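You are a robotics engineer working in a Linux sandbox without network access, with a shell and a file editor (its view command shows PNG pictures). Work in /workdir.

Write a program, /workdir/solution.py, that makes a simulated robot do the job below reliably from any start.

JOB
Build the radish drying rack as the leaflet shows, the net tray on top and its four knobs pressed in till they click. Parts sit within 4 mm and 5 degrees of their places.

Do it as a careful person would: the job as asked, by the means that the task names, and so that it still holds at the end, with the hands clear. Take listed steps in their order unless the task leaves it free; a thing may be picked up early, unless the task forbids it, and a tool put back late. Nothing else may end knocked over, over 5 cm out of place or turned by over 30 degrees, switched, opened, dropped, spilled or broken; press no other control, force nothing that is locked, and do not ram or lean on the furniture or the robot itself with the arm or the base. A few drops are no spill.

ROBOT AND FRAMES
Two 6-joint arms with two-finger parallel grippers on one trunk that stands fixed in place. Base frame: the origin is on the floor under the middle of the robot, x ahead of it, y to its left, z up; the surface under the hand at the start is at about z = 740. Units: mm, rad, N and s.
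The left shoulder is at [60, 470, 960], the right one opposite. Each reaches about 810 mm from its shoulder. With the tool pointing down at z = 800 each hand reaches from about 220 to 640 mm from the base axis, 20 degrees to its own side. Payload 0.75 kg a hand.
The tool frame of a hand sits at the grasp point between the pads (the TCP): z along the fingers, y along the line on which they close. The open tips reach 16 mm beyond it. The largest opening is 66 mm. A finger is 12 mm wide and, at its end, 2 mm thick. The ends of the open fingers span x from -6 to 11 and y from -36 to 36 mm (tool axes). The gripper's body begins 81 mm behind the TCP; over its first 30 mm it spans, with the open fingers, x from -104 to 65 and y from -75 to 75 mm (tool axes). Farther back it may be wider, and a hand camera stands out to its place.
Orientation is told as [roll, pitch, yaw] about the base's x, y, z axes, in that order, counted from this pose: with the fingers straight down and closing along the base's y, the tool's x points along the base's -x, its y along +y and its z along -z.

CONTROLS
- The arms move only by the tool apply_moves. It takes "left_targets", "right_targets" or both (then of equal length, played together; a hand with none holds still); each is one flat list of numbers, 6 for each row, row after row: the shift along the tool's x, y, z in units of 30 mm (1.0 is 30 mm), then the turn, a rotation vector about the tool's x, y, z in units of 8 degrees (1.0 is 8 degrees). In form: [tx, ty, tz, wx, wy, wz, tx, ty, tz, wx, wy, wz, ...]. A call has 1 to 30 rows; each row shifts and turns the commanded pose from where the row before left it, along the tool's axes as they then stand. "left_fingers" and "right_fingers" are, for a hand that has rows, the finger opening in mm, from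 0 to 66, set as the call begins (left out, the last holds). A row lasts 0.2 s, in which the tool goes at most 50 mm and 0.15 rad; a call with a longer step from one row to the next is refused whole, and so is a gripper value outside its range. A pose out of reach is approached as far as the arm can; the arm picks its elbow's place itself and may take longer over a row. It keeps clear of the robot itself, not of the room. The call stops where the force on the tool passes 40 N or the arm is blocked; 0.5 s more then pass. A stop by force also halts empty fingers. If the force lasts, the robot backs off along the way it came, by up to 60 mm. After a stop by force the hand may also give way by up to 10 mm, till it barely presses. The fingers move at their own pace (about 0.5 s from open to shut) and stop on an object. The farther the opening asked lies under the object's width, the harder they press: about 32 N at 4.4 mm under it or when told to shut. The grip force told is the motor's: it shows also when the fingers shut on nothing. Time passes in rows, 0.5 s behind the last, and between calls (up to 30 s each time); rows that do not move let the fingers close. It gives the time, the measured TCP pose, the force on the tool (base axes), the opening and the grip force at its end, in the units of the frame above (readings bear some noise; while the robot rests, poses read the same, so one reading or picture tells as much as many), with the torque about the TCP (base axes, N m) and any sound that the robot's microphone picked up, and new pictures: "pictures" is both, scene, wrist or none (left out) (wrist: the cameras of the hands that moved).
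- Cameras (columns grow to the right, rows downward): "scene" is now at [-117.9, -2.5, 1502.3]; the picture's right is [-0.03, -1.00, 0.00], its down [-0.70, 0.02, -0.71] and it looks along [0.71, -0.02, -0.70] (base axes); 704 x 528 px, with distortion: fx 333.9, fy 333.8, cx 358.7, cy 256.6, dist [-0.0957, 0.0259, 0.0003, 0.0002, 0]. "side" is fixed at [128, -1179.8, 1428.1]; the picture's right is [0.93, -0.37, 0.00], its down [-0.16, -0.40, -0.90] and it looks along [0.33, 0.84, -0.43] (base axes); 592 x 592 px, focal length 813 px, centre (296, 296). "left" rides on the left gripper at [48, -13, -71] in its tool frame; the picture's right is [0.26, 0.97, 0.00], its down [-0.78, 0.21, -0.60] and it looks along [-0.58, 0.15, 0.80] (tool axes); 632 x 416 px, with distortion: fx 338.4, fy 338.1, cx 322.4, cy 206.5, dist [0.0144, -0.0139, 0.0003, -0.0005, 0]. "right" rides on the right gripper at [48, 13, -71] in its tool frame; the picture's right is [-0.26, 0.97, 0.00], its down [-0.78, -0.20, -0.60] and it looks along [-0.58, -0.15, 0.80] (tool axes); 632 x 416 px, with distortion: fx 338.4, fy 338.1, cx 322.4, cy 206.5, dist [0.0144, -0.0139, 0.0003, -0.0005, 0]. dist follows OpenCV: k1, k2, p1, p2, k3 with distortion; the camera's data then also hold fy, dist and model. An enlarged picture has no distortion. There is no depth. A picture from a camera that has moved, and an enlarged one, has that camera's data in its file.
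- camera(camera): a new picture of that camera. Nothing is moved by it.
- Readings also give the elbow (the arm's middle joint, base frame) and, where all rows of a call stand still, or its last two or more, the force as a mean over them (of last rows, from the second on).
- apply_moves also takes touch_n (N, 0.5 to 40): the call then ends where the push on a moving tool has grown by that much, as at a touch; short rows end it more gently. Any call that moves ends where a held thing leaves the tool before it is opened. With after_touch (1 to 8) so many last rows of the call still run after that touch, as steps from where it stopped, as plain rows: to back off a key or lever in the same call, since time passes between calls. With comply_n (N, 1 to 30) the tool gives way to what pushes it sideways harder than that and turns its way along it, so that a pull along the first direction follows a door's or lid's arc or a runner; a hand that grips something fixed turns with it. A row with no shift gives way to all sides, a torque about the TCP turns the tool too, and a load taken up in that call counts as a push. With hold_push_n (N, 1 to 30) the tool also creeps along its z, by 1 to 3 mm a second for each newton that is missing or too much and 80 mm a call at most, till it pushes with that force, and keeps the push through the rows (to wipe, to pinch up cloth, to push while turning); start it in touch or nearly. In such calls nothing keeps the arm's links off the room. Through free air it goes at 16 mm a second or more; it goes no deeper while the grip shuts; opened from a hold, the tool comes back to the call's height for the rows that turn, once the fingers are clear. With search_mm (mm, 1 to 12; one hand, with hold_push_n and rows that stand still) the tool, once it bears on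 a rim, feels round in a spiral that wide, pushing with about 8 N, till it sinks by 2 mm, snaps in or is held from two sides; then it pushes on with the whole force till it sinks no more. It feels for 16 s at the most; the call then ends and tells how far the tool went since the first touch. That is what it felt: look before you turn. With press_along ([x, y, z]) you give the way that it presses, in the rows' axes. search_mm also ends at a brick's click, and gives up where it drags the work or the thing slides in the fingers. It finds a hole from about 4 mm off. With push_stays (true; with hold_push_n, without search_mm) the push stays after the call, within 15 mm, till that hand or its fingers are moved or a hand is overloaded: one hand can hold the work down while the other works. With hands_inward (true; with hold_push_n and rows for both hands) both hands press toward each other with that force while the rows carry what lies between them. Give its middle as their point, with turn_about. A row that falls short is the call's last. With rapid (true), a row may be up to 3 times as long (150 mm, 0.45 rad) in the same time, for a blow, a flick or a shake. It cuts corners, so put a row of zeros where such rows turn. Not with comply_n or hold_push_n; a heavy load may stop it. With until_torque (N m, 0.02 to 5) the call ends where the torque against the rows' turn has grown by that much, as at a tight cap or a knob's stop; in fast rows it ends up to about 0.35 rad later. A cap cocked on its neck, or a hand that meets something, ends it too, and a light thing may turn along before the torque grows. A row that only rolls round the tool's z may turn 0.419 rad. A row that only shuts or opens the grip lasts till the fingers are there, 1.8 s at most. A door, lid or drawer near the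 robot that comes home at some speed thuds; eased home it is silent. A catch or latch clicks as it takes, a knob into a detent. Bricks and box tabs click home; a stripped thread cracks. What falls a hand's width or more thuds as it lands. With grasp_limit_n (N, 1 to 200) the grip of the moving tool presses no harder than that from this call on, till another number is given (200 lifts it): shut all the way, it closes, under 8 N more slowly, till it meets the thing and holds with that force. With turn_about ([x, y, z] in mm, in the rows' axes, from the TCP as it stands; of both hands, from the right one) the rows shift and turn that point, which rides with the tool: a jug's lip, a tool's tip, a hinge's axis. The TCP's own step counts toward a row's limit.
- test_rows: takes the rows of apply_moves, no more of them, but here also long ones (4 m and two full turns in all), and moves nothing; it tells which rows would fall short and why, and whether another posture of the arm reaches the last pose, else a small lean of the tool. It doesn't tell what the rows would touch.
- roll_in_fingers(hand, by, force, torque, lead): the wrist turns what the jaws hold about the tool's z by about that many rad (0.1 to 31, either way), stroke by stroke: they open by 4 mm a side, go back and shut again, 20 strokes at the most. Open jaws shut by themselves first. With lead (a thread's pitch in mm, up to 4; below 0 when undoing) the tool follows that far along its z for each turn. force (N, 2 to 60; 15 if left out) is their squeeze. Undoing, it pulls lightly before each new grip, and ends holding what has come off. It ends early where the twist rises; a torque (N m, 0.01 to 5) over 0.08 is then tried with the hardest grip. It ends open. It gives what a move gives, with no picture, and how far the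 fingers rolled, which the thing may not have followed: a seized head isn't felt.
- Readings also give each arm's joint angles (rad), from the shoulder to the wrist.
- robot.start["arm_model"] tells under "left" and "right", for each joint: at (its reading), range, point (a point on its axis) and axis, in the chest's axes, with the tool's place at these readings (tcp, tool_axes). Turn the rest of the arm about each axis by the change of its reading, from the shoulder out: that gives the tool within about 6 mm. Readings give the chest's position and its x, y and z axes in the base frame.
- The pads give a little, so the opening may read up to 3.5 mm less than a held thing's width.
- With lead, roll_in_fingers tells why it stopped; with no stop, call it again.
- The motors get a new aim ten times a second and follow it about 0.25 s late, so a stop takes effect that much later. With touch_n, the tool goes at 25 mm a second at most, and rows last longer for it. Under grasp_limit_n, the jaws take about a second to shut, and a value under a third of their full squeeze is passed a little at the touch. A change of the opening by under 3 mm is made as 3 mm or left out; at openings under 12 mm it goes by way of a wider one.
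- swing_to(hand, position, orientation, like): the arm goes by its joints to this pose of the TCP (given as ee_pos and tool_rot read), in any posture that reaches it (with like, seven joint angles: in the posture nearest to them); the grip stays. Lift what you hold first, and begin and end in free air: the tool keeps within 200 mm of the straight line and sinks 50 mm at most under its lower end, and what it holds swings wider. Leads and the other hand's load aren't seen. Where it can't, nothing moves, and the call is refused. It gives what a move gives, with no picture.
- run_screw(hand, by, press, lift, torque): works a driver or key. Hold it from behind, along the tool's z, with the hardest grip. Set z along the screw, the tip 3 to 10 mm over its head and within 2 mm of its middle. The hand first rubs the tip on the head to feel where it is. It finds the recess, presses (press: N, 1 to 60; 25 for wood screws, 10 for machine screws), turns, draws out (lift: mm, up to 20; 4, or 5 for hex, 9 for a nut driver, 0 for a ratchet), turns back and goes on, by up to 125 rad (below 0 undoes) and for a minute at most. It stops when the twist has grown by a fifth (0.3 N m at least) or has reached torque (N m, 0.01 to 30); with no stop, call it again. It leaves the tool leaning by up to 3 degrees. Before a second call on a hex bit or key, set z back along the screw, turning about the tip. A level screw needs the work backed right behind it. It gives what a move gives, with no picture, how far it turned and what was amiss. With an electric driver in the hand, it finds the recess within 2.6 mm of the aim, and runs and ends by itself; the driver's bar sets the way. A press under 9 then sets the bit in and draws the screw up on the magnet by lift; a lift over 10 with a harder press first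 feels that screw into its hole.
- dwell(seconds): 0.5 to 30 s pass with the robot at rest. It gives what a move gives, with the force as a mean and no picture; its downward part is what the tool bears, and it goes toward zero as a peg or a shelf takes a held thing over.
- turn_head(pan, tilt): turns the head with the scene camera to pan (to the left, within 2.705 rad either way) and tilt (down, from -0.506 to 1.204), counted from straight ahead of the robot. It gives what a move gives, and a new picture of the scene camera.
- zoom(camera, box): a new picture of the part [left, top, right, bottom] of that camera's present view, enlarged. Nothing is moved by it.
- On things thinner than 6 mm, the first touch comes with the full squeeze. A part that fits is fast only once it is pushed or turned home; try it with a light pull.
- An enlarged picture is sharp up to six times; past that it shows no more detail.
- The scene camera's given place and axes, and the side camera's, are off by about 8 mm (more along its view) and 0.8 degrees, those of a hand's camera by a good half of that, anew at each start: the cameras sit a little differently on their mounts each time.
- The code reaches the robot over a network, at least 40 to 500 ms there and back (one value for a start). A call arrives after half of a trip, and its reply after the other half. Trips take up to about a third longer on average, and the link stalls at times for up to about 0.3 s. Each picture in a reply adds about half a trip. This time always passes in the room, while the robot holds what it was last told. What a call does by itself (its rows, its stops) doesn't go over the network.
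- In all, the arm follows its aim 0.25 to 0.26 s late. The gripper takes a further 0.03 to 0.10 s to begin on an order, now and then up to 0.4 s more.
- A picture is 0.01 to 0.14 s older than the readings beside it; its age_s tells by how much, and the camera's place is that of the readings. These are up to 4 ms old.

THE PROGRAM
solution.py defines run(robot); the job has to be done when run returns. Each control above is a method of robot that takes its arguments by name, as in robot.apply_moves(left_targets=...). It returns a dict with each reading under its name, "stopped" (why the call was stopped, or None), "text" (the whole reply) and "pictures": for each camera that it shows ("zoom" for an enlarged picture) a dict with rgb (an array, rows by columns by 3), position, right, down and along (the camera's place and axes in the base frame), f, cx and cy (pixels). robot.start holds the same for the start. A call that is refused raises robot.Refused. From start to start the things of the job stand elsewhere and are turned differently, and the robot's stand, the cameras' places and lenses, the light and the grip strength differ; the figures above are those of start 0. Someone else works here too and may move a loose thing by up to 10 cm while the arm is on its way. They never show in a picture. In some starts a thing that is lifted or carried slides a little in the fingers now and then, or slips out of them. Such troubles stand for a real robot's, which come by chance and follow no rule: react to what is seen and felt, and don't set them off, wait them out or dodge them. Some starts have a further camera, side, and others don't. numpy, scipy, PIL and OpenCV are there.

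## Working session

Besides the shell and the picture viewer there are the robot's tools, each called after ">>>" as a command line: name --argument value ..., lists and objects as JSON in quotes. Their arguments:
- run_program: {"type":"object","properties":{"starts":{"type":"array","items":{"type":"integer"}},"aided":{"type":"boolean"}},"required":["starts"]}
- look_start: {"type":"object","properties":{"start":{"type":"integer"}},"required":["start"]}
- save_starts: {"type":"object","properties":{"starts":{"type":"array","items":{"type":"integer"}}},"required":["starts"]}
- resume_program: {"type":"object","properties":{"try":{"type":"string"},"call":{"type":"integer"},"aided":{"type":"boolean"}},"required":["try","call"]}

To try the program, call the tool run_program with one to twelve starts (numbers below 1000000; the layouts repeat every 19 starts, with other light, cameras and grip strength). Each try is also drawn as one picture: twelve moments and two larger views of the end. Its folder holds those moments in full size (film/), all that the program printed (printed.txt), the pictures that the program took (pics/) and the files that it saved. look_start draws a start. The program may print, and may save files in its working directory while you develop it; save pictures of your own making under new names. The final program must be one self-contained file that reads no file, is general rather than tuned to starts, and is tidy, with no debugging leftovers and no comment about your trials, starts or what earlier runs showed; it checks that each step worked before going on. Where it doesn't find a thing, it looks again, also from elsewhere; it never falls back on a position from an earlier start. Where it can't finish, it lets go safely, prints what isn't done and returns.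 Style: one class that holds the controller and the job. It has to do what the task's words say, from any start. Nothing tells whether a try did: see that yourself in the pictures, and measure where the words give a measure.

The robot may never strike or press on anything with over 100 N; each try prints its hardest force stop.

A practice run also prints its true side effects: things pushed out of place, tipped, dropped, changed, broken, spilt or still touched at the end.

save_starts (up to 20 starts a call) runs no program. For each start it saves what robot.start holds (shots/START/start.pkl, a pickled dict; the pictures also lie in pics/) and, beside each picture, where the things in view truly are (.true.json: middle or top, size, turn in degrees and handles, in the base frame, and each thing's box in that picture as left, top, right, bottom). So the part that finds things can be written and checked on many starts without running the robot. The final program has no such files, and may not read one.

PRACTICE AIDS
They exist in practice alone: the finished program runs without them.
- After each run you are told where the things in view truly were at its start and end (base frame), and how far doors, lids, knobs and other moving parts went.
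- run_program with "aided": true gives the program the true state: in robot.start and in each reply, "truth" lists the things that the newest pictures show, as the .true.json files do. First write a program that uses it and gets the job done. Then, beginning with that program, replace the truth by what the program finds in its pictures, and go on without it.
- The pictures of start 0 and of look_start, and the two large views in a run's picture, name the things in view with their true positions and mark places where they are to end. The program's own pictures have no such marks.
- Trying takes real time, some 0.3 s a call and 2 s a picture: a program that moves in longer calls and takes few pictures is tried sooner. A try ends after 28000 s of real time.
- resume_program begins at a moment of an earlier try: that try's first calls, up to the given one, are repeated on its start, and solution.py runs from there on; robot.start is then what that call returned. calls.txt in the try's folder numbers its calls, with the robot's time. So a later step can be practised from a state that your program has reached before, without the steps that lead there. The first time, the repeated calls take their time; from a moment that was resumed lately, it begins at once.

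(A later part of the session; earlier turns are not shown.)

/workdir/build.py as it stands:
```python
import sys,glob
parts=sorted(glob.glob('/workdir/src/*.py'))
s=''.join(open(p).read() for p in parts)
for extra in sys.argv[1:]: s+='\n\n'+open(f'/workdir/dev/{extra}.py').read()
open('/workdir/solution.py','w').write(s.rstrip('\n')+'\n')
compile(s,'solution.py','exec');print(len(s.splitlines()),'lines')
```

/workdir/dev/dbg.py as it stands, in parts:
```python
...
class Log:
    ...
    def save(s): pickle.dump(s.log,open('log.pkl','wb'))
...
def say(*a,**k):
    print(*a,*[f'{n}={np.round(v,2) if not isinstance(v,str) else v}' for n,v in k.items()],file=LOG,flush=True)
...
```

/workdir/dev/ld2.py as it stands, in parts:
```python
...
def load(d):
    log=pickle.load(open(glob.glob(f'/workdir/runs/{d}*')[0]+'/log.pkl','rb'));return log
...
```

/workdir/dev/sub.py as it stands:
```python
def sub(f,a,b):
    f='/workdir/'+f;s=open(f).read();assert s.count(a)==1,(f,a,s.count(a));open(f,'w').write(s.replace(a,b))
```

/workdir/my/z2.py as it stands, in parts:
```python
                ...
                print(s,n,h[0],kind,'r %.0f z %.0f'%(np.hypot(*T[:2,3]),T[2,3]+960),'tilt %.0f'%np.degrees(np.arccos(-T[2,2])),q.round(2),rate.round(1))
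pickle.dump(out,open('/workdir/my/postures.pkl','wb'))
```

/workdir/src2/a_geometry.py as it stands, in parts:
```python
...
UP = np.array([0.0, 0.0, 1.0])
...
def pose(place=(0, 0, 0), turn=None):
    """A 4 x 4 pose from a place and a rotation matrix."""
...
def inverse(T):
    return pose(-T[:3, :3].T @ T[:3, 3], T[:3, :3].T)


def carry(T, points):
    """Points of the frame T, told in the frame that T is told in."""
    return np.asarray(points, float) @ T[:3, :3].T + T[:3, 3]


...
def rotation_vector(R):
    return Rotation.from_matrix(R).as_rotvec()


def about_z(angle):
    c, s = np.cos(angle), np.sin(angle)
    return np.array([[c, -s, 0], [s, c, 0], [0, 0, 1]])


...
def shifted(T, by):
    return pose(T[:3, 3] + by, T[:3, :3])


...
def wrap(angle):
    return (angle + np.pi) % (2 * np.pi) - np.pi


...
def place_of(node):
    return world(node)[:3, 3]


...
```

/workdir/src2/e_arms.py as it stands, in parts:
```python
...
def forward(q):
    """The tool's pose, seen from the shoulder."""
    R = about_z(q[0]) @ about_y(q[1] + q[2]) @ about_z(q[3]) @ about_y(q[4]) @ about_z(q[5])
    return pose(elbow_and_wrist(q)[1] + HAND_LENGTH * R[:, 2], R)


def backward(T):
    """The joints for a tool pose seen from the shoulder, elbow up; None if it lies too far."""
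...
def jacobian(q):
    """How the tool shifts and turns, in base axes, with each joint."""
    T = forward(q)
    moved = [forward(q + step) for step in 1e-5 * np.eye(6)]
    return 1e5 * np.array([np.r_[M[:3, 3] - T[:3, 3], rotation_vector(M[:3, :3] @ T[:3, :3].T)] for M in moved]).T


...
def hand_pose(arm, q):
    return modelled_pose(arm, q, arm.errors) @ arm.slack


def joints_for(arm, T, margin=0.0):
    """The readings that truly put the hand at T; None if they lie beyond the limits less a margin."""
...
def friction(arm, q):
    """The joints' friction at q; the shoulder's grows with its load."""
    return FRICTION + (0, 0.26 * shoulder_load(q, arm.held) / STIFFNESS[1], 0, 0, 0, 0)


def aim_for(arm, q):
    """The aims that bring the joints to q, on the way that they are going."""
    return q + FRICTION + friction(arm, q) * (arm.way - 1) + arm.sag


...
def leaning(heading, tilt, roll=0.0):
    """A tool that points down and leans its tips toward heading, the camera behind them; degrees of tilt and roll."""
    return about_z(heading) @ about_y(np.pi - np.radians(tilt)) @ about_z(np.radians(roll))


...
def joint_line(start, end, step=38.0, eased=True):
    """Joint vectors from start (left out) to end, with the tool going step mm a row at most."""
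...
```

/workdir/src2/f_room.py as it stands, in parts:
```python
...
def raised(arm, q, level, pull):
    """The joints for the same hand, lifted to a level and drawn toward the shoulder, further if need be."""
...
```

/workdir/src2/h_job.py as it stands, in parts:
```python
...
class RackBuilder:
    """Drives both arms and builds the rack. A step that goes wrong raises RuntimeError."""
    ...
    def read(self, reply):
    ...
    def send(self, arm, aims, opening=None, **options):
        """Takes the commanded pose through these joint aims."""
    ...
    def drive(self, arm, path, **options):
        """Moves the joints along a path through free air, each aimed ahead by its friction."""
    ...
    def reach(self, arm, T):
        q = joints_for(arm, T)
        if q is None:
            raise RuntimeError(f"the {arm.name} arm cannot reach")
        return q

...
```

```bash
cd /workdir && cat > dev/e7.py <<'EOF'
POST=pickle.load(open('/workdir/my/postures.pkl','rb')) if 0 else __POST__
def run(robot):
    rb=Log(robot);x=RackBuilder(rb)
    f=lambda v,s='%5.1f':' '.join(s%u for u in v)
    try:
        for h,kind,q in POST:
            arm=x.arms[h=='right'];other=x.arms[h!='right']
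            T=pose((330,640*other.side,1060),leaning(0.56*other.side,0))
            if np.linalg.norm(place_of(other.hand)-T[:3,3])>40:
                x.drive(other,joint_line(other.q,raised(other,other.q,1060,0),40));x.drive(other,joint_line(other.q,x.reach(other,T),40))
            T=hand_pose(arm,np.array(q));T[2,3]=max(T[2,3],885)
            tip=carry(inverse(T),T[:3,3]-(56 if kind=='post' else 22)*UP)
            x.drive(arm,joint_line(arm.q,raised(arm,arm.q,max(960,place_of(arm.hand)[2]),0),40)+joint_line(raised(arm,arm.q,max(960,place_of(arm.hand)[2]),0),x.reach(arm,shifted(T,40*UP)),40)+joint_line(x.reach(arm,shifted(T,40*UP)),x.reach(arm,shifted(T,10*UP)),15))
            q=x.reach(arm,T);rate=-np.linalg.inv(jacobian(q))[:,2]
            way=np.where(rate>-0.0003,1.,-1.);way[1:3]=1;band=friction(arm,q);arm.way=way
            aim=aim_for(arm,q);back=way*(2*band+np.array([3,2,4,6,4,6])/1000)+5*rate
            say(h,kind,'r %.0f'%np.hypot(*forward(q)[:2,3]),'rate',f(1000*rate),'band',f(1000*band))
            def miss(): return carry(arm.hand.T,tip)-carry(T,tip),np.degrees(rotation_vector(arm.hand.T[:3,:3]@T[:3,:3].T))
            c=about_z(-q[0])
            for k in range(5):
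                x.send(arm,[aim-s*back for s in (1,1,.6,.3,.1,0)])
                m,r=miss();say('   ',k,f(c@m),'|',f(c@r),'| aim-q',f(1000*(arm.aim-arm.q)))
                if k<1 or np.hypot(*r[:2])>0.5: aim=aim+(q-arm.q)
                else: aim=aim+wrap(backward(shifted(forward(aim),-m))-aim)
            m0=m;o=[]
            for k in range(5):
                x.send(arm,[backward(shifted(forward(arm.aim),-s*UP)) for s in (1.3,2.6)]);m,r=miss();o.append(f(c@(m-m0),'%4.1f'))
            say('    down',' | '.join(o),'| tilt',f(c@r))
    except Exception: say(traceback.format_exc());print(traceback.format_exc())
    rb.save()
EOF
python - <<'EOF'
import pickle,numpy as np
P=pickle.load(open('/workdir/my/postures.pkl','rb'))
P=[p for p in P if p[1]=='post'][::5]+[p for p in P if p[1]=='knob' and abs(p[2][3])>0.9][::5]
P.sort(key=lambda p:p[0]);print(len(P))
s=open('/workdir/dev/e7.py').read().replace("pickle.load(open('/workdir/my/postures.pkl','rb')) if 0 else __POST__",repr(P));open('/workdir/dev/e7.py','w').write(s)
EOF
python build.py dbg e7; cat src/f_room.py
```

```text
17
2047 lines
# ---------------------------------------------------------------- room to move

SAFE_GAP = 25.0
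PLATFORM = np.array([(x, y, z) for y in range(-700, 701, 14)
                     for x, z in ((190, 790), (190, 820), (190, 850), (160, 850), (130, 850), (100, 850))], float)


def obstacles(things, fence):
    """Points that the arms keep clear of."""
    return np.concatenate([PLATFORM, fence, skins(things)])


def fence_round(cells):
    """Points that wall in these cells of the plan, as far as they lie at the back of the table."""
    rim = PLAN[cells & grown(~cells, CELL) & (PLAN[..., 0] > 600)][::3]
    return np.concatenate([np.c_[rim, np.full(len(rim), TABLE_Z + height)] for height in range(10, 280, 24)])


def clearance(arm, q, points, width, load=None, low=False):
    """The least gap between the arm at q, with its load, and the points or the table; if low, the tips may near that."""
    T = hand_pose(arm, q)
    solids = [(solid, T) for solid in HAND_BODY]
    for side, finger in zip((-1, 1), arm.fingers):
        solids += [(solid, T @ pose((0, side * width / 2, 0))) for solid in finger.shape.solids]
    gaps = [carry(P, edges)[..., 2].min() - TABLE_Z for (_, edges, _), P in solids]
    if low:
        gaps[len(HAND_BODY):] = [13 + 3.3 * gap for gap in gaps[len(HAND_BODY):]]
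    if load is not None:
        solids.append((BOXES[load.kind], T @ load.T))
        gaps.append(carry(T @ load.T, SKINS[load.kind])[:, 2].min() - TABLE_Z)
    elbow, wrist = arm.shoulder + elbow_and_wrist(q)
    along = ((points - elbow) @ (wrist - elbow) / FOREARM ** 2).clip(0, 1)
    gaps.append(np.linalg.norm(points - elbow - np.outer(along, wrist - elbow), axis=1).min() - 45)
    points = points[np.linalg.norm(points - T[:3, 3], axis=1) < 280]
    if len(points):
        for (planes, _, _), P in solids:
            normals = planes[:, :3] @ P[:3, :3].T
            gaps.append((normals @ points.T + (planes[:, 3] - normals @ P[:3, 3])[:, None]).max(0).min())
    return min(gaps)


def raised(arm, q, level, pull):
    """The joints for the same hand, lifted to a level and drawn toward the shoulder, further if need be."""
    T = hand_pose(arm, q)
    inward = unit((arm.shoulder - T[:3, 3]) * (1, 1, 0))
    for more in range(0, 200, 30):
        found = joints_for(arm, shifted(T, max(0, level - T[2, 3]) * UP + (pull + more) * inward))
        if found is not None:
            return found
    return q


def route(arm, goal, points):
    """A path of joint vectors to goal, as low and direct as the points allow; None if all would touch."""
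    def gap(q):
        return clearance(arm, q, points, arm.width, arm.held)

    ends = [(hand_pose(arm, q)[:3, 3], gap(q)) for q in (arm.q, goal)]
    low = min(place[2] for place, _ in ends)
    detours = sorted(itertools.product(range(0, 361, 40), (0, 70, 140)), key=lambda d: d[0] + 1.3 * d[1])
    best, best_lack = None, 0.7 * SAFE_GAP
    for lift, pull in detours:
        stops = [arm.q] + [raised(arm, q, low + lift, pull) for q in (arm.q, goal)] + [goal]
        lack = 0.0
        for q in (q for a, b in zip(stops, stops[1:]) for q in joint_line(a, b, 22, eased=False)):
            place = hand_pose(arm, q)[:3, 3]
            wanted = min([SAFE_GAP] + [free + 0.2 * np.linalg.norm(place - end) - 3 for end, free in ends])
            found = gap(q)
            lack = max(lack, SAFE_GAP * (wanted - found) / max(wanted, 4.0))
            if lack >= best_lack:
                break
        if lack < best_lack:
            best, best_lack = stops, lack
        if lack <= 0:
            break
    if best is None:
        return None
    return [q for a, b in zip(best, best[1:]) if np.abs(a - b).max() > 1e-4 for q in joint_line(a, b)] + [goal]
```

>>> run_program --starts '[88]'

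```text
start 88: the program ran to its end; ended at 6 s after 2 calls; force stops 0; side effects: none; picture: runs/065_start88/film.png
truly, at the start (base frame, mm): drip tray middle [554.0, 58.0, 756.0], turned 20.0 degrees; slatted tray middle [489.0, 468.0, 756.0], turned -138.0 degrees; net tray middle [510.0, -428.0, 756.0], turned 83.0 degrees; bamboo post middle [449.0, 216.0, 785.0], turned -91.0 degrees; bamboo post middle [488.0, -159.0, 785.0], turned -105.0 degrees; bamboo post middle [497.0, 215.0, 785.0], turned -91.0 degrees; bamboo post middle [534.0, -172.0, 785.0], turned -105.0 degrees; bamboo post middle [545.0, 214.0, 785.0], turned -91.0 degrees; bamboo post middle [580.0, -185.0, 785.0], turned -105.0 degrees; bamboo post middle [593.0, 214.0, 785.0], turned -91.0 degrees; bamboo post middle [627.0, -197.0, 785.0], turned -105.0 degrees; corner knob middle [651.0, 250.0, 752.0], turned -25.0 degrees; corner knob middle [347.0, -258.0, 752.0], turned -161.0 degrees; corner knob middle [310.0, -3.0, 752.0], turned -83.0 degrees; corner knob middle [359.0, -20.0, 752.0], turned -113.0 degrees; peg board middle [511.0, -166.0, 748.0], turned -105.0 degrees
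truly, at the end (base frame, mm): drip tray middle [554.0, 58.0, 756.0], turned 20.0 degrees; slatted tray middle [489.0, 468.0, 756.0], turned -138.0 degrees; net tray middle [510.0, -428.0, 756.0], turned 83.0 degrees; bamboo post middle [449.0, 216.0, 785.0], turned -91.0 degrees; bamboo post middle [488.0, -159.0, 785.0], turned -105.0 degrees; bamboo post middle [497.0, 215.0, 785.0], turned -91.0 degrees; bamboo post middle [534.0, -172.0, 785.0], turned -105.0 degrees; bamboo post middle [545.0, 214.0, 785.0], turned -91.0 degrees; bamboo post middle [580.0, -185.0, 785.0], turned -105.0 degrees; bamboo post middle [593.0, 214.0, 785.0], turned -91.0 degrees; bamboo post middle [627.0, -197.0, 785.0], turned -105.0 degrees; corner knob middle [651.0, 250.0, 752.0], turned -25.0 degrees; corner knob middle [347.0, -258.0, 752.0], turned -161.0 degrees; corner knob middle [310.0, -3.0, 752.0], turned -83.0 degrees; corner knob middle [359.0, -20.0, 752.0], turned -113.0 degrees; peg board middle [473.0, 216.0, 748.0], turned -91.0 degrees
Traceback (most recent call last):
  File "solution.py", line 2030, in run
    x.drive(arm,joint_line(arm.q,raised(arm,arm.q,max(960,place_of(arm.hand)[2]),0),40)+joint_line(raised(arm,arm.q,max(960,place_of(arm.hand)[2]),0),x.reach(arm,shifted(T,40*UP)),40)+joint_line(x.reach(arm,shifted(T,40*UP)),x.reach(arm,shifted(T,10*UP)),15))
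                                                                                                                                                      ~~~~~~~^^^^^^^^^^^^^^^^^^^^^^
  File "solution.py", line 1396, in reach
    raise RuntimeError(f"the {arm.name} arm cannot reach")
RuntimeError: the left arm cannot reach
```

```bash
cd /workdir && cat runs/065_start88/dbg.txt
```

```text
Traceback (most recent call last):
  File "solution.py", line 2030, in run
    x.drive(arm,joint_line(arm.q,raised(arm,arm.q,max(960,place_of(arm.hand)[2]),0),40)+joint_line(raised(arm,arm.q,max(960,place_of(arm.hand)[2]),0),x.reach(arm,shifted(T,40*UP)),40)+joint_line(x.reach(arm,shifted(T,40*UP)),x.reach(arm,shifted(T,10*UP)),15))
                                                                                                                                                      ~~~~~~~^^^^^^^^^^^^^^^^^^^^^^
  File "solution.py", line 1396, in reach
    raise RuntimeError(f"the {arm.name} arm cannot reach")
RuntimeError: the left arm cannot reach
```

```bash
cd /workdir && python - <<'EOF'
exec(open('dev/sub.py').read())
sub('dev/e7.py',"            tip=carry(","            if joints_for(arm,shifted(T,40*UP)) is None: continue\n            tip=carry(")
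EOF
python build.py dbg e7
```

```text
2048 lines
```

>>> run_program --starts '[88]' --aided true

```text
start 88: the program ran to its end; ended at 287 s after 170 calls; force stops 0; side effects: none; picture: runs/066_start88/film.png
truly, at the start (base frame, mm): drip tray middle [554.0, 58.0, 756.0], turned 20.0 degrees; slatted tray middle [489.0, 468.0, 756.0], turned -138.0 degrees; net tray middle [510.0, -428.0, 756.0], turned 83.0 degrees; bamboo post middle [449.0, 216.0, 785.0], turned -91.0 degrees; bamboo post middle [488.0, -159.0, 785.0], turned -105.0 degrees; bamboo post middle [497.0, 215.0, 785.0], turned -91.0 degrees; bamboo post middle [534.0, -172.0, 785.0], turned -105.0 degrees; bamboo post middle [545.0, 214.0, 785.0], turned -91.0 degrees; bamboo post middle [580.0, -185.0, 785.0], turned -105.0 degrees; bamboo post middle [593.0, 214.0, 785.0], turned -91.0 degrees; bamboo post middle [627.0, -197.0, 785.0], turned -105.0 degrees; corner knob middle [651.0, 250.0, 752.0], turned -25.0 degrees; corner knob middle [347.0, -258.0, 752.0], turned -161.0 degrees; corner knob middle [310.0, -3.0, 752.0], turned -83.0 degrees; corner knob middle [359.0, -20.0, 752.0], turned -113.0 degrees; peg board middle [511.0, -166.0, 748.0], turned -105.0 degrees
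truly, at the end (base frame, mm): drip tray middle [554.0, 58.0, 756.0], turned 20.0 degrees; slatted tray middle [489.0, 468.0, 756.0], turned -138.0 degrees; net tray middle [510.0, -428.0, 756.0], turned 83.0 degrees; bamboo post middle [449.0, 216.0, 785.0], turned -91.0 degrees; bamboo post middle [488.0, -159.0, 785.0], turned -105.0 degrees; bamboo post middle [497.0, 215.0, 785.0], turned -91.0 degrees; bamboo post middle [534.0, -172.0, 785.0], turned -105.0 degrees; bamboo post middle [545.0, 214.0, 785.0], turned -91.0 degrees; bamboo post middle [580.0, -185.0, 785.0], turned -105.0 degrees; bamboo post middle [593.0, 214.0, 785.0], turned -91.0 degrees; bamboo post middle [627.0, -197.0, 785.0], turned -105.0 degrees; corner knob middle [651.0, 250.0, 752.0], turned -25.0 degrees; corner knob middle [347.0, -258.0, 752.0], turned -161.0 degrees; corner knob middle [310.0, -3.0, 752.0], turned -83.0 degrees; corner knob middle [359.0, -20.0, 752.0], turned -113.0 degrees; peg board middle [511.0, -166.0, 748.0], turned -105.0 degrees
```

```bash
cd /workdir && cat runs/066_start88/dbg.txt
```

```text
left post r 491 rate   0.0   1.3   1.4  -0.0  -2.7   0.0 band   1.5  15.5   6.0   2.0   2.0   2.0
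    0  -0.7  -1.4   0.2 |  -0.2  -0.2  -0.1 | aim-q   1.4   8.2   0.2  13.9   2.4  -5.9
    1  -0.5  -0.0  -1.0 |  -0.1   0.3   0.2 | aim-q   0.3   4.2   3.8  16.4  -2.8  -5.0
    2   0.9   1.0   0.6 |   0.0   0.3   0.1 | aim-q  -0.3   2.4   9.0  13.1  -6.0  -4.8
    3  -0.3   0.1   0.6 |   0.1   0.1   0.1 | aim-q   0.6   6.5   4.1  11.1  -1.9  -3.1
    4  -0.1   0.1  -0.2 |  -0.1   0.2   0.1 | aim-q  -1.9   5.6   5.0  15.9  -3.3  -7.9
    down  0.2  0.4 -2.3 |  0.6  0.4 -5.8 |  0.1  0.2 -8.8 |  0.3  0.4 -10.7 |  0.9  0.3 -12.8 | tilt   0.1   0.3   0.3
left post r 512 rate   0.0   1.4   1.3  -0.1  -2.7   0.1 band   1.5  15.4   6.0   2.0   2.0   2.0
    0   0.8  -0.1   1.4 |   0.2  -0.4  -0.2 | aim-q   2.5   7.8   5.2   0.8   0.8   0.1
    1  -0.9  -1.0   0.1 |  -0.3   0.2   0.3 | aim-q   2.6   8.6   4.8   5.2  -2.7   4.0
    2   0.4   0.3  -0.3 |  -0.1   0.2  -0.2 | aim-q   2.5   7.1   6.3   4.6  -2.7  -4.3
    3  -0.4   1.7   0.2 |   0.0   0.3   0.1 | aim-q   1.0   7.5   6.8  -0.6  -5.1   1.5
    4   0.9  -1.0  -1.0 |  -0.0   0.2   0.2 | aim-q   2.7   4.5   7.6  -0.3  -1.0   4.8
    down -0.3  0.3 -2.2 | -0.1  0.6 -4.6 | -0.7  0.6 -7.7 |  0.0  0.6 -9.8 |  0.5  0.8 -12.7 | tilt  -0.0   0.2   0.3
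left post r 633 rate  -0.0   1.2   1.3   0.3  -2.5  -0.4 band   1.5  17.8   6.0   2.0   2.0   2.0
    0   0.8  -2.1  -1.0 |  -0.1  -0.1  -0.2 | aim-q   4.4   0.4  10.4   6.8  -2.2  -3.1
    1  -2.5   0.6  -2.0 |   0.1   0.2   0.2 | aim-q   4.5   4.2  -2.2   1.6   1.8   4.1
    2   2.9   0.1   2.8 |  -0.0   0.0   0.3 | aim-q   3.8  -1.2  16.4   4.1  -7.6   3.0
    3  -0.5   0.2  -0.2 |   0.1   0.1   0.2 | aim-q   3.7  -0.1  14.0   4.0  -7.7   0.4
    4  -0.6   0.6  -1.9 |   0.2   0.3   0.1 | aim-q   3.0  -1.9  11.7   3.0  -6.1  -1.5
    down -0.5  0.2 -1.8 |  0.1  0.2 -4.4 | -0.0  0.8 -7.2 |  0.4  0.6 -8.9 |  1.1  0.7 -11.0 | tilt   0.2   0.3   0.1
left post r 541 rate   0.0   1.2   1.5  -0.0  -2.6   0.0 band   1.5  16.5   6.0   2.0   2.0   2.0
    0  -0.0  -1.5  -1.8 |  -0.2   0.0  -0.0 | aim-q   2.4   0.3   7.7  11.7  -3.6   2.1
    1  -0.6   0.5   0.6 |   0.0   0.0  -0.2 | aim-q   1.4   2.5   6.1  12.0  -4.9  -2.5
    2   1.6  -0.4   0.9 |   0.0  -0.1   0.0 | aim-q   2.4  -0.3  13.9  10.8  -7.9   3.0
    3  -0.9   0.6  -0.2 |   0.0  -0.1  -0.1 | aim-q   1.2   2.5   8.3  11.6  -5.1  -0.7
    4  -0.1  -0.9   2.3 |   0.0  -0.1   0.0 | aim-q   3.1   6.4   9.3  10.7  -9.0   3.7
    down  0.5  0.8 -3.0 |  0.1  0.7 -7.4 |  0.2  1.0 -8.9 |  0.0  0.9 -11.8 | -0.6  0.9 -15.6 | tilt   0.1  -0.1   0.1
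left post r 428 rate   0.0   1.5   1.7  -0.2  -3.2   0.2 band   1.5  12.7   6.0   2.0   2.0   2.0
    0  -0.9  -0.4   0.2 |  -0.0   0.0  -0.4 | aim-q   1.7   7.0   4.0   9.7  -2.9  -6.7
    1   0.3   0.3   0.2 |  -0.0  -0.1   0.2 | aim-q   1.2   7.5   3.4   9.1  -0.8  -3.0
    2   0.4  -1.3  -0.0 |  -0.2  -0.2   0.3 | aim-q   3.6   7.4   3.0  10.4   1.5   0.1
    3  -0.3   0.1  -0.4 |  -0.0   0.1   0.2 | aim-q   4.9   4.2   7.2   6.3  -5.1   2.5
    4   0.5  -0.2   0.4 |  -0.2  -0.2   0.1 | aim-q   3.0   6.6   3.8  12.6   1.2  -5.7
    down  0.7  0.5 -2.7 | -0.1  1.1 -4.7 |  0.1  1.4 -7.3 |  0.1  1.6 -9.9 |  0.2  1.8 -12.4 | tilt   0.1  -0.2   0.0
left post r 523 rate   0.0   1.3   1.6  -0.5  -2.8   0.7 band   1.5  15.0   6.0   2.0   2.0   2.0
    0  -0.9  -0.3  -0.9 |   0.1   0.1  -0.2 | aim-q   3.5   7.1   4.0  -3.9  -4.6   3.9
    1   0.2  -0.2   0.2 |   0.0  -0.1  -0.1 | aim-q   4.1   8.2   2.5  -3.8  -1.9   2.1
    2   1.0   1.0   0.2 |  -0.1  -0.1  -0.1 | aim-q   0.8   5.0   8.5   0.3  -5.9  -3.6
    3   0.3  -1.3  -0.9 |  -0.1   0.0  -0.0 | aim-q   4.1   1.9  10.9  -3.0  -6.5   4.5
    4  -0.0   0.3   0.4 |  -0.1  -0.2  -0.1 | aim-q   2.8   4.3   7.8   0.1  -3.4   0.1
    down -0.3  0.6 -3.1 | -0.5  0.3 -4.6 |  0.0  0.1 -7.3 | -0.3  0.4 -10.2 | -1.1  0.5 -12.8 | tilt  -0.2  -0.1   0.1
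left knob r 628 rate   0.0   1.6   0.7  -1.8   0.2   3.0 band   1.5  17.0   6.0   2.0   2.0   2.0
    0  -0.3  -1.1  -2.1 |  -0.1   0.1  -0.1 | aim-q   3.7   3.9   1.0   1.4   0.4   0.8
    1   0.4   0.4  -1.5 |  -0.1   0.1  -0.0 | aim-q   2.7  -0.4   3.2   2.5  -1.6   0.8
    2   0.1   0.6   1.8 |   0.1  -0.4   0.0 | aim-q   2.1   3.6   1.1   5.0  -0.3  -7.1
    3  -0.4   0.2   0.0 |   0.0  -0.3  -0.0 | aim-q   1.6   4.5   0.1   3.4  -1.6  -5.1
    4  -0.1  -0.6  -0.7 |   0.1  -0.2  -0.2 | aim-q   1.9   2.2   2.8   0.2  -4.3  -3.8
    down  0.3 -0.1 -2.3 |  0.5  0.2 -5.3 |  0.7  0.2 -7.2 |  0.5 -0.0 -9.9 |  0.8  0.3 -13.6 | tilt   0.1  -0.3  -0.2
left knob r 427 rate   0.0   1.9   1.2  -1.1  -1.0   3.1 band   1.5  12.8   6.0   2.0   2.0   2.0
    0   0.4   0.3  -0.6 |   0.1  -0.0  -0.0 | aim-q   1.2   4.0   1.3   0.6  -4.0  -6.3
    1   0.0   0.1   0.2 |  -0.1  -0.3  -0.1 | aim-q   0.5   4.0   0.8   2.0  -5.2 -12.2
    2  -0.3  -0.1   0.4 |  -0.2  -0.2  -0.3 | aim-q  -0.1   3.1   2.1   1.8  -9.4 -12.0
    3   0.4  -0.3   0.4 |  -0.1  -0.1  -0.0 | aim-q   1.6   5.0   2.2   1.9  -4.8  -6.8
    4  -0.8   0.6  -0.4 |  -0.2  -0.1   0.1 | aim-q  -0.5   7.4  -4.4   5.6  -3.7 -11.4
    down -0.6 -0.4 -2.2 | -0.2 -0.5 -4.9 |  0.0 -0.6 -7.2 | -0.2 -0.4 -10.5 | -0.3 -0.5 -14.0 | tilt  -0.3  -0.1  -0.0
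left knob r 422 rate  -0.0   2.9   0.2  -0.4   0.4   3.1 band   1.5  12.8   6.0   2.0   2.0   2.0
    0  -0.2  -1.0  -0.1 |  -0.2  -0.0   0.1 | aim-q   3.9   2.7  -1.6   7.1  -3.7  -7.7
    1   0.2  -0.2   0.7 |   0.2  -0.1  -0.3 | aim-q   4.1   4.1   2.7   1.5  -3.3  -4.2
    2  -0.4  -1.0  -0.4 |  -0.0  -0.0  -0.1 | aim-q   7.1   3.0  -0.7   7.9  -3.5  -7.2
    3   0.3   1.3   0.1 |   0.1  -0.2  -0.3 | aim-q   3.0   2.4   2.1   2.1  -5.9  -7.2
    4   0.2  -0.5  -1.4 |  -0.0  -0.0  -0.1 | aim-q   4.7  -1.7   1.2   6.2  -5.3  -9.8
    down -0.5 -0.1 -1.5 | -0.7 -0.2 -5.0 | -0.8  0.0 -6.8 | -0.7 -0.1 -10.0 | -0.9  0.1 -12.9 | tilt   0.1   0.4  -0.4
left knob r 519 rate  -0.0   2.4   0.3  -0.9   1.0   2.6 band   1.5  14.5   6.0   2.0   2.0   2.0
    0  -0.3  -0.9   1.4 |   0.0  -0.1   0.0 | aim-q   3.2   7.6   1.3  -1.4   2.0  -0.8
    1   0.3  -0.9   0.1 |  -0.2   0.1  -0.3 | aim-q   4.3   4.2   6.2  -3.5  -1.2   3.4
    2  -0.1  -0.2  -0.0 |  -0.1  -0.1  -0.0 | aim-q   5.7   5.7   2.5   2.2   0.8  -2.6
    3   0.4  -0.2  -1.6 |  -0.1   0.3  -0.1 | aim-q   5.9   1.6   6.1  -1.7   2.4   3.3
    4  -0.5   0.9   1.9 |  -0.0  -0.1  -0.3 | aim-q   3.1   5.6   5.3  -5.1  -1.3   0.4
    down -0.2  0.0 -4.0 | -0.3  0.2 -6.9 | -0.1  0.2 -10.0 |  0.1  0.2 -13.3 | -0.1  0.3 -15.5 | tilt  -0.0   0.2  -0.1
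right post r 507 rate   0.0   1.6   1.2  -0.0  -2.8   0.0 band   1.5  14.8   6.0   2.0   2.0   2.0
    0   1.0   0.7   1.0 |  -0.3  -0.4  -0.0 | aim-q   1.1   8.6   4.0   6.5   0.2  -5.9
    1  -0.2   0.7   0.9 |   0.3  -0.1  -0.0 | aim-q   2.0  11.2   2.9  -1.0  -0.4  -1.6
    2   0.8   0.1   0.8 |   0.1  -0.2  -0.1 | aim-q   0.2  11.7   4.3   4.9   0.3  -8.6
    3  -0.3   0.5  -0.6 |   0.1  -0.0   0.3 | aim-q  -0.3   9.7   6.3   1.7  -3.0   1.5
    4   0.5  -1.5  -0.7 |   0.2  -0.0   0.0 | aim-q   3.2   7.2   7.6   0.1  -1.5   0.5
    down -0.4  0.2 -1.8 | -1.0  0.5 -4.1 | -1.3  0.3 -7.0 | -1.4  0.7 -9.5 | -1.2  0.6 -12.6 | tilt   0.2   0.2   0.0
right post r 532 rate   0.0   1.4   1.3  -0.1  -2.7   0.1 band   1.5  15.8   6.0   2.0   2.0   2.0
    0  -0.3  -1.5   1.4 |  -0.2   0.1  -0.4 | aim-q   3.4   9.5   7.4   6.1  -8.5  -5.2
    1   1.8   0.6  -0.2 |   0.2  -0.1   0.1 | aim-q   3.6   5.2  13.4   2.2  -7.7  -2.3
    2  -0.5  -0.7   0.8 |  -0.0  -0.3   0.2 | aim-q   3.7  10.2   7.0   5.7  -2.7  -1.8
    3  -1.1   1.4  -0.9 |   0.0  -0.1   0.1 | aim-q   1.4  10.0   5.0   5.0  -4.4  -4.6
    4   1.0  -1.3   0.4 |  -0.0  -0.2   0.1 | aim-q   3.6   8.7   8.2   5.8  -4.4  -3.0
    down -0.5  1.0 -2.7 | -0.7  1.0 -5.5 | -0.1  1.3 -7.3 | -0.6  1.4 -10.9 | -0.5  1.6 -11.9 | tilt   0.0  -0.2   0.0
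right post r 533 rate   0.0   1.0   1.8  -0.1  -2.8   0.1 band   1.5  15.7   6.0   2.0   2.0   2.0
    0  -0.3   0.2  -0.6 |  -0.0   0.1  -0.1 | aim-q   1.6   9.4   2.5   1.9  -4.3  -0.8
    1   0.4  -0.2   0.6 |  -0.3  -0.2   0.2 | aim-q   0.0  11.4   0.3   6.6  -0.5  -0.4
    2   0.7   0.4   1.9 |  -0.2  -0.2   0.2 | aim-q   0.3  10.7   8.5   3.7  -8.6   1.7
    3  -0.5   0.8  -1.2 |   0.1  -0.2   0.2 | aim-q   0.4  11.8   2.6  -0.3  -3.2   2.2
    4   0.0  -0.9   0.0 |  -0.2  -0.2   0.2 | aim-q   0.5  11.2   3.6   3.7  -4.2   1.8
    down  0.7  0.2 -2.6 |  0.9  0.4 -4.7 |  0.3  0.3 -8.0 |  0.5  0.8 -9.9 |  1.1  0.7 -12.0 | tilt  -0.1  -0.3   0.3
right post r 468 rate   0.0   1.5   1.3  -0.0  -2.8   0.1 band   1.5  14.6   6.0   2.0   2.0   2.0
    0  -0.9   1.0  -1.3 |   0.1  -0.0   0.1 | aim-q  -0.7  10.5   2.3  -3.0  -2.4   3.1
    1   1.0  -0.8   1.4 |  -0.0  -0.1  -0.1 | aim-q   0.7  10.9   6.7  -2.2  -5.6   2.8
    2  -0.7  -0.1  -1.8 |   0.1   0.1  -0.2 | aim-q   2.2   7.9   5.3  -5.1  -4.7   4.2
    3   1.2  -0.0   2.4 |   0.1  -0.2  -0.1 | aim-q   2.4  11.5   7.7  -5.4  -5.6   6.4
    4  -0.4   0.9  -0.9 |   0.0  -0.2  -0.3 | aim-q  -0.6  11.5   4.4  -2.6  -2.2  -2.2
    down -0.3 -0.3 -1.9 | -1.0 -0.0 -5.1 | -0.1  0.0 -7.4 | -0.1  0.0 -10.2 | -0.6  0.2 -12.7 | tilt   0.0  -0.0  -0.3
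right post r 545 rate   0.0   1.3   1.4  -0.1  -2.6   0.1 band   1.5  16.3   6.0   2.0   2.0   2.0
    0   0.2  -0.6   0.4 |   0.2   0.0  -0.1 | aim-q   2.9  11.5   6.6  -5.8  -6.2   5.3
    1   0.4   1.0   0.0 |   0.3  -0.1  -0.4 | aim-q   2.4  11.3   6.8  -8.6  -4.7  -1.3
    2   0.2  -0.8  -1.2 |   0.0  -0.1   0.1 | aim-q   3.2   9.2   6.2  -7.4  -2.0   8.2
    3  -0.2   0.1   0.4 |   0.0  -0.1   0.0 | aim-q   2.8  10.3   5.7  -6.5  -2.7   5.4
    4  -0.0   0.1   0.3 |  -0.1   0.0  -0.1 | aim-q   1.5   9.1   9.3  -3.5  -7.4   1.4
    down -0.1  0.3 -2.8 | -0.6  0.4 -5.1 | -1.3  1.1 -7.5 | -1.0  1.1 -10.3 | -1.0  1.4 -12.6 | tilt   0.1   0.1  -0.1
```

```bash
cd /workdir && cat > dev/e8.py <<'EOF'
def run(robot):
    rb=Log(robot);x=RackBuilder(rb);arm=x.arms[0]
    f=lambda v,s='%6.1f':' '.join(s%u for u in v)
    try:
        T=pose((500,160,900),leaning(-0.6,18))
        x.drive(arm,joint_line(arm.q,x.reach(arm,T),30))
        tip=np.zeros(3)
        q=x.reach(arm,T);rate=-np.linalg.inv(jacobian(q))[:,2]
        way=np.where(rate>-0.0003,1.,-1.);way[1:3]=1;band=friction(arm,q);arm.way=way
        aim0=aim_for(arm,q);back=way*(2*band+np.array([3,2,4,6,4,6])/1000)+5*rate
        c=about_z(-q[0])
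        def show(k): say('   ',k,f(c@(place_of(arm.hand)-T[:3,3])),'|',f(1000*(arm.q-q)),'| aim-q',f(1000*(arm.aim-arm.q)))
        for name,d,n in (('same',np.zeros(3),6),('tang',c[1]*.25,14),('vert',UP*.25,14),('rad',c[0]*.25,14)):
            say(name)
            for k in range(n):
                aim=backward(shifted(forward(aim0),k*d))
                x.send(arm,[aim-s*back for s in (1,1,.6,.3,.1,0)]);show(k)
        say('rest')
        for k in range(4): x.send(arm,[arm.aim]*5);show(k)
        say('fine down')
        for k in range(24): x.send(arm,[backward(shifted(forward(arm.aim),-.3*UP))]);show(k)
    except Exception: say(traceback.format_exc());print(traceback.format_exc())
    rb.save()
EOF
python build.py dbg e8
```

```text
2040 lines
```

>>> run_program --starts '[88]' --aided true

```text
start 88: the program ran to its end; ended at 119 s after 77 calls; force stops 0; side effects: none; picture: runs/067_start88/film.png
truly, at the start (base frame, mm): drip tray middle [554.0, 58.0, 756.0], turned 20.0 degrees; slatted tray middle [489.0, 468.0, 756.0], turned -138.0 degrees; net tray middle [510.0, -428.0, 756.0], turned 83.0 degrees; bamboo post middle [449.0, 216.0, 785.0], turned -91.0 degrees; bamboo post middle [488.0, -159.0, 785.0], turned -105.0 degrees; bamboo post middle [497.0, 215.0, 785.0], turned -91.0 degrees; bamboo post middle [534.0, -172.0, 785.0], turned -105.0 degrees; bamboo post middle [545.0, 214.0, 785.0], turned -91.0 degrees; bamboo post middle [580.0, -185.0, 785.0], turned -105.0 degrees; bamboo post middle [593.0, 214.0, 785.0], turned -91.0 degrees; bamboo post middle [627.0, -197.0, 785.0], turned -105.0 degrees; corner knob middle [651.0, 250.0, 752.0], turned -25.0 degrees; corner knob middle [347.0, -258.0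, 752.0], turned -161.0 degrees; corner knob middle [310.0, -3.0, 752.0], turned -83.0 degrees; corner knob middle [359.0, -20.0, 752.0], turned -113.0 degrees; peg board middle [511.0, -166.0, 748.0], turned -105.0 degrees
truly, at the end (base frame, mm): drip tray middle [554.0, 58.0, 756.0], turned 20.0 degrees; slatted tray middle [489.0, 468.0, 756.0], turned -138.0 degrees; net tray middle [510.0, -428.0, 756.0], turned 83.0 degrees; bamboo post middle [449.0, 216.0, 785.0], turned -91.0 degrees; bamboo post middle [488.0, -159.0, 785.0], turned -105.0 degrees; bamboo post middle [497.0, 215.0, 785.0], turned -91.0 degrees; bamboo post middle [534.0, -172.0, 785.0], turned -105.0 degrees; bamboo post middle [545.0, 214.0, 785.0], turned -91.0 degrees; bamboo post middle [580.0, -185.0, 785.0], turned -105.0 degrees; bamboo post middle [593.0, 214.0, 785.0], turned -91.0 degrees; bamboo post middle [627.0, -197.0, 785.0], turned -105.0 degrees; corner knob middle [651.0, 250.0, 752.0], turned -25.0 degrees; corner knob middle [347.0, -258.0, 752.0], turned -161.0 degrees; corner knob middle [310.0, -3.0, 752.0], turned -83.0 degrees; corner knob middle [359.0, -20.0, 752.0], turned -113.0 degrees; peg board middle [473.0, 216.0, 748.0], turned -91.0 degrees
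```

```bash
cd /workdir && cat runs/067_start88/dbg.txt
```

```text
same
    0   -0.1   -0.4    1.4 |    1.3   -3.0    0.5   -7.3    0.6    6.8 | aim-q    0.6    8.2    3.4   11.5   -3.7   -5.3
    1    0.2   -0.5    1.9 |    1.4   -2.7   -1.8   -7.7    2.6    8.0 | aim-q    0.6    7.9    5.6   11.9   -5.7   -6.5
    2    0.3   -0.3    2.0 |    0.9   -2.4   -2.6   -5.0    3.1    5.9 | aim-q    1.0    7.7    6.4    9.2   -6.3   -4.4
    3    0.1   -0.5    0.7 |    0.4    0.7   -4.2   -4.8    5.6    5.3 | aim-q    1.5    4.6    8.0    9.1   -8.7   -3.8
    4    0.0    0.6    1.4 |    3.3   -1.5   -2.4   -7.2    4.1    9.5 | aim-q   -1.4    6.8    6.3   11.4   -7.2   -8.0
    5    0.4    0.4    2.0 |    2.7   -1.2   -5.1   -7.0    6.4    8.8 | aim-q   -0.8    6.5    8.9   11.2   -9.5   -7.3
tang
    0    0.1    0.6    1.9 |    2.5   -1.9   -3.5   -4.9    5.5    2.5 | aim-q   -0.5    7.2    7.3    9.2   -8.7   -1.1
    1    1.2    0.9    2.5 |    2.6   -0.0   -8.4   -3.6    6.6    4.8 | aim-q   -0.2    5.3   12.2    7.6   -9.7   -2.6
    2    1.0    1.0    1.6 |    2.9    0.4   -6.0   -3.7    3.7    5.0 | aim-q    0.1    4.9    9.8    7.5   -6.8   -2.3
    3   -0.1    0.5    2.2 |    2.2   -4.1   -0.5   -4.2    2.7    6.6 | aim-q    1.3    9.4    4.3    7.8   -5.9   -3.2
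    4    0.2    0.9    2.1 |    2.1   -2.8   -2.3   -1.4    3.2   -1.9 | aim-q    2.0    8.1    6.1    4.8   -6.4    5.9
    5    0.1    0.8    3.1 |    2.9   -3.2   -5.6   -4.8    8.9   -0.9 | aim-q    1.6    8.5    9.4    8.0  -12.1    5.5
    6    0.7    2.7    1.2 |    5.8    0.9   -5.7   -2.9    5.0    2.6 | aim-q   -0.7    4.4    9.5    5.9   -8.2    2.7
    7    0.3    2.3    1.7 |    5.5    0.7   -8.0   -4.1   10.3    3.0 | aim-q    0.1    4.6   11.7    6.9  -13.5    2.9
    8    0.4    1.4    4.0 |    3.5   -4.0   -7.2   -3.2   10.3    0.6 | aim-q    2.6    9.3   11.0    5.9  -13.5    5.9
    9    0.2    1.8    1.6 |    4.4    0.5   -7.3   -4.0    9.9    5.7 | aim-q    2.2    4.8   11.0    6.4  -13.0    1.4
    10    0.2    3.1    3.6 |    7.0   -3.7   -6.6   -4.6   10.4    4.8 | aim-q    0.1    9.0   10.4    6.9  -13.5    2.9
    11    0.8    3.2    2.9 |    7.0    0.2  -11.2   -3.4   13.1    4.0 | aim-q    0.7    5.1   14.9    5.4  -16.2    4.4
    12    0.5    4.0    3.8 |    9.1   -1.2  -12.1   -5.8   16.4   11.3 | aim-q   -0.9    6.6   15.8    7.6  -19.6   -2.3
    13    0.6    3.8    1.8 |    6.9    0.6   -7.7    0.2    8.2    5.6 | aim-q    1.8    4.7   11.4    1.4  -11.4    4.1
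vert
    0   -0.2    0.3    3.7 |    1.4   -7.3    0.0   -2.6    3.4    2.0 | aim-q    0.5   12.6    3.8    6.9   -6.5   -0.5
    1    0.3    0.5    3.6 |    1.5   -2.2   -9.5   -2.2   13.8   -5.7 | aim-q    0.4    7.2   13.0    6.5  -16.3    7.2
    2    1.1    0.8    3.9 |    1.5   -1.1  -12.0   -0.4   13.3   -4.9 | aim-q    0.4    5.8   15.1    4.7  -15.0    6.4
    3    0.7    0.5    3.1 |    1.2   -0.4  -10.8   -1.1   13.3   -2.9 | aim-q    0.7    4.8   13.5    5.4  -14.4    4.4
    4    0.3   -0.1    4.2 |    0.2   -3.9   -8.4   -1.5   12.4   -1.7 | aim-q    1.7    7.9   10.8    5.7  -12.9    3.2
    5   -0.7    0.7    3.7 |    2.2   -5.1   -5.1   -3.1   13.4    3.1 | aim-q   -0.3    8.9    7.1    7.3  -13.2   -1.6
    6   -0.0    0.7    4.0 |    1.8   -3.7   -8.4   -1.5   14.2   -5.0 | aim-q    0.2    7.1   10.1    5.7  -13.3    6.5
    7   -0.4    0.9    4.5 |    1.8   -3.9  -10.5   -0.3   19.5   -5.6 | aim-q    0.1    7.0   11.8    4.5  -18.0    7.2
    8    0.1    1.2    5.3 |    2.6   -5.2  -10.2   -1.3   16.6   -2.4 | aim-q   -0.7    8.1   11.1    5.5  -14.3    3.9
    9    0.9    0.9    6.1 |    3.4   -3.3  -16.5   -6.4   21.9   -2.3 | aim-q   -1.5    5.8   17.0   10.6  -18.9    3.8
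    10    0.5    1.4    5.7 |    3.4   -3.5  -14.9   -2.7   21.6   -4.6 | aim-q   -1.5    5.7   15.0    6.8  -17.9    6.2
    11   -0.7    2.0    6.0 |    4.2   -9.2   -5.8   -1.9   15.1   -0.5 | aim-q   -2.3   11.1    5.5    6.1  -10.8    2.0
    12    0.7    1.2    6.1 |    2.8   -3.7  -15.8   -1.8   21.7   -0.9 | aim-q   -0.9    5.3   15.2    6.0  -16.7    2.5
    13    0.3    0.6    6.1 |    1.5   -4.5  -14.7   -1.3   22.4   -2.5 | aim-q    0.5    5.8   13.8    5.5  -16.7    4.1
rad
    0   -0.7    1.6    2.9 |    3.4   -3.9   -4.4   -1.4   11.4   -5.4 | aim-q   -1.5    9.2    8.2    5.6  -14.6    6.9
    1    0.3    1.5    3.1 |    2.2   -1.1   -9.8    2.1   14.1   -6.8 | aim-q   -0.3    7.2   12.3    2.1  -16.7    8.2
    2   -0.3    1.5    3.0 |    3.2   -0.7  -11.0   -1.4   18.8   -5.6 | aim-q   -1.2    7.6   12.1    5.6  -20.8    7.1
    3    1.0    1.7    2.4 |    4.6    3.2  -15.1   -5.1   17.0    2.8 | aim-q   -2.7    4.5   14.8    9.3  -18.4   -1.3
    4    0.7    1.0    2.9 |    3.2    0.4  -11.7   -4.9   14.4    2.3 | aim-q   -1.3    8.1   10.0    9.1  -15.2   -0.8
    5    0.8    1.4    4.5 |    2.1   -0.4  -16.2    1.9   20.8   -0.1 | aim-q   -0.2    9.7   13.2    2.3  -21.1    1.6
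    6    1.7    1.3    4.1 |    3.2    4.5  -23.7   -3.0   26.3   -0.8 | aim-q   -1.3    5.7   19.2    7.2  -26.0    2.3
    7    2.1    1.1    3.8 |    3.0    4.2  -21.2   -3.2   20.2    0.1 | aim-q   -1.1    6.8   15.4    7.4  -19.3    1.4
    8    2.0    1.4    3.4 |    3.6    4.3  -20.1   -3.2   18.8   -6.0 | aim-q   -1.7    7.4   12.8    7.4  -17.4    7.5
    9    2.1    0.5    3.1 |    1.9    7.0  -24.5   -3.5   24.5   -5.5 | aim-q    0.0    5.5   15.9    7.7  -22.5    7.1
    10    2.8    0.9    3.6 |    1.9    7.7  -27.0   -0.9   24.4   -7.1 | aim-q    0.1    5.7   17.0    5.1  -21.8    8.7
    11    2.7    0.9    3.1 |    2.7    7.8  -25.4   -3.7   22.6   -4.6 | aim-q   -0.8    6.4   14.0    7.9  -19.5    6.2
    12    2.6    1.5    3.5 |    3.9    8.3  -28.1   -4.1   26.9   -0.4 | aim-q   -2.0    6.7   15.3    8.3  -23.1    1.9
    13    2.9    1.1    4.3 |    3.5    8.4  -31.0   -5.2   29.7   -0.1 | aim-q   -1.6    7.5   16.8    9.4  -25.4    1.7
rest
    0    2.7    1.2    3.8 |    3.7    8.3  -29.1   -5.3   27.9    0.1 | aim-q   -1.8    7.5   14.9    9.5  -23.6    1.4
    1    2.9    1.2    3.4 |    3.8   10.3  -31.5   -5.7   30.3    1.4 | aim-q   -1.9    5.5   17.4    9.9  -26.0    0.1
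    2    2.7    1.3    3.0 |    4.0   10.1  -29.8   -5.8   28.8    1.7 | aim-q   -2.1    5.7   15.7   10.0  -24.5   -0.1
    3    2.2    1.4    2.6 |    4.3    9.0  -26.5   -5.9   26.6    2.1 | aim-q   -2.4    6.8   12.4   10.1  -22.3   -0.5
fine down
    0    2.1    1.5    2.5 |    4.4    9.5  -27.2   -5.6   27.8    1.0 | aim-q   -2.5    6.7   13.5    9.8  -24.3    0.6
    1    1.9    1.7    1.6 |    5.2   10.0  -24.9   -6.6   24.9    4.2 | aim-q   -3.2    6.5   11.6   10.8  -22.2   -2.7
    2    2.7    2.1    1.5 |    5.9   11.9  -27.5   -6.9   24.7    5.1 | aim-q   -4.0    5.0   14.7   11.1  -22.8   -3.6
    3    2.6    2.2    1.3 |    6.1   12.0  -26.9   -7.0   24.0    5.3 | aim-q   -4.2    5.3   14.5   11.2  -22.9   -3.8
    4    2.6    2.2    1.1 |    6.5   12.7  -27.7   -8.4   25.1    6.6 | aim-q   -4.6    4.9   15.8   12.6  -24.8   -5.1
    5    3.0    2.3    1.1 |    6.2   13.1  -27.9   -7.0   22.9    5.5 | aim-q   -4.3    4.9   16.4   11.2  -23.4   -4.0
    6    2.8    2.2    0.9 |    6.2   12.6  -26.4   -7.0   21.8    5.4 | aim-q   -4.3    5.8   15.3   11.2  -23.2   -3.9
    7    3.3    2.3    0.7 |    6.3   12.6  -25.1   -7.0   17.5    5.5 | aim-q   -4.4    6.1   14.4   11.2  -19.7   -4.0
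    8    3.2    2.3    0.4 |    6.2   13.8  -26.5   -7.0   19.7    5.4 | aim-q   -4.3    5.3   16.2   11.2  -22.7   -3.9
    9    2.9    2.4   -0.2 |    6.6   13.7  -24.1   -7.1   17.5    5.9 | aim-q   -4.7    5.8   14.3   11.4  -21.3   -4.4
    10    2.8    2.5   -0.4 |    6.6   13.5  -23.1   -7.1   16.6    5.9 | aim-q   -4.7    6.4   13.7   11.4  -21.2   -4.5
    11    2.8    2.5   -0.6 |    6.6   14.3  -23.9   -7.2   17.7    6.0 | aim-q   -4.7    6.0   14.9   11.4  -23.1   -4.5
    12    3.2    2.5   -0.7 |    6.7   14.2  -22.8   -7.2   13.7    6.1 | aim-q   -4.8    6.5   14.2   11.4  -19.8   -4.6
    13    3.0    2.3   -1.2 |    6.2   15.3  -23.3   -7.0   15.1    5.5 | aim-q   -4.3    5.8   15.2   11.3  -22.0   -4.1
    14    2.9    2.3   -1.4 |    6.3   15.1  -22.2   -7.0   14.2    5.5 | aim-q   -4.4    6.4   14.5   11.3  -22.0   -4.1
    15    2.8    2.4   -1.7 |    6.4   15.2  -21.4   -7.1   13.3    5.7 | aim-q   -4.5    6.6   14.2   11.4  -21.8   -4.3
    16    2.9    2.5   -2.6 |    6.3   16.4  -20.2   -5.8   10.9    4.8 | aim-q   -4.4    5.8   13.4   10.1  -20.3   -3.4
    17    2.7    2.5   -3.9 |    6.0   19.7  -22.2   -4.4   13.5    3.7 | aim-q   -4.1    2.8   15.7    8.7  -23.7   -2.3
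    18    2.7    2.5   -4.2 |    6.0   20.1  -21.7   -4.4   12.7    3.7 | aim-q   -4.1    2.8   15.7    8.8  -23.7   -2.3
    19    2.7    2.5   -4.3 |    6.0   20.2  -21.6   -4.4   12.5    3.7 | aim-q   -4.1    3.1   16.0    8.8  -24.2   -2.3
    20    2.7    2.5   -4.4 |    6.0   20.3  -21.4   -4.4   12.2    3.7 | aim-q   -4.1    3.3   16.3    8.8  -24.8   -2.3
    21    2.8    2.6   -4.5 |    6.1   20.7  -21.7   -4.5   12.1    3.8 | aim-q   -4.2    3.3   17.0    8.8  -25.5   -2.5
    22    2.2    2.6   -5.9 |    6.0   21.1  -17.6   -4.5    8.6    3.7 | aim-q   -4.1    3.4   13.3    8.8  -22.8   -2.4
    23    2.4    2.5   -6.0 |    6.0   21.1  -17.1   -4.4    7.0    3.6 | aim-q   -4.1    3.7   13.2    8.8  -22.0   -2.3
```

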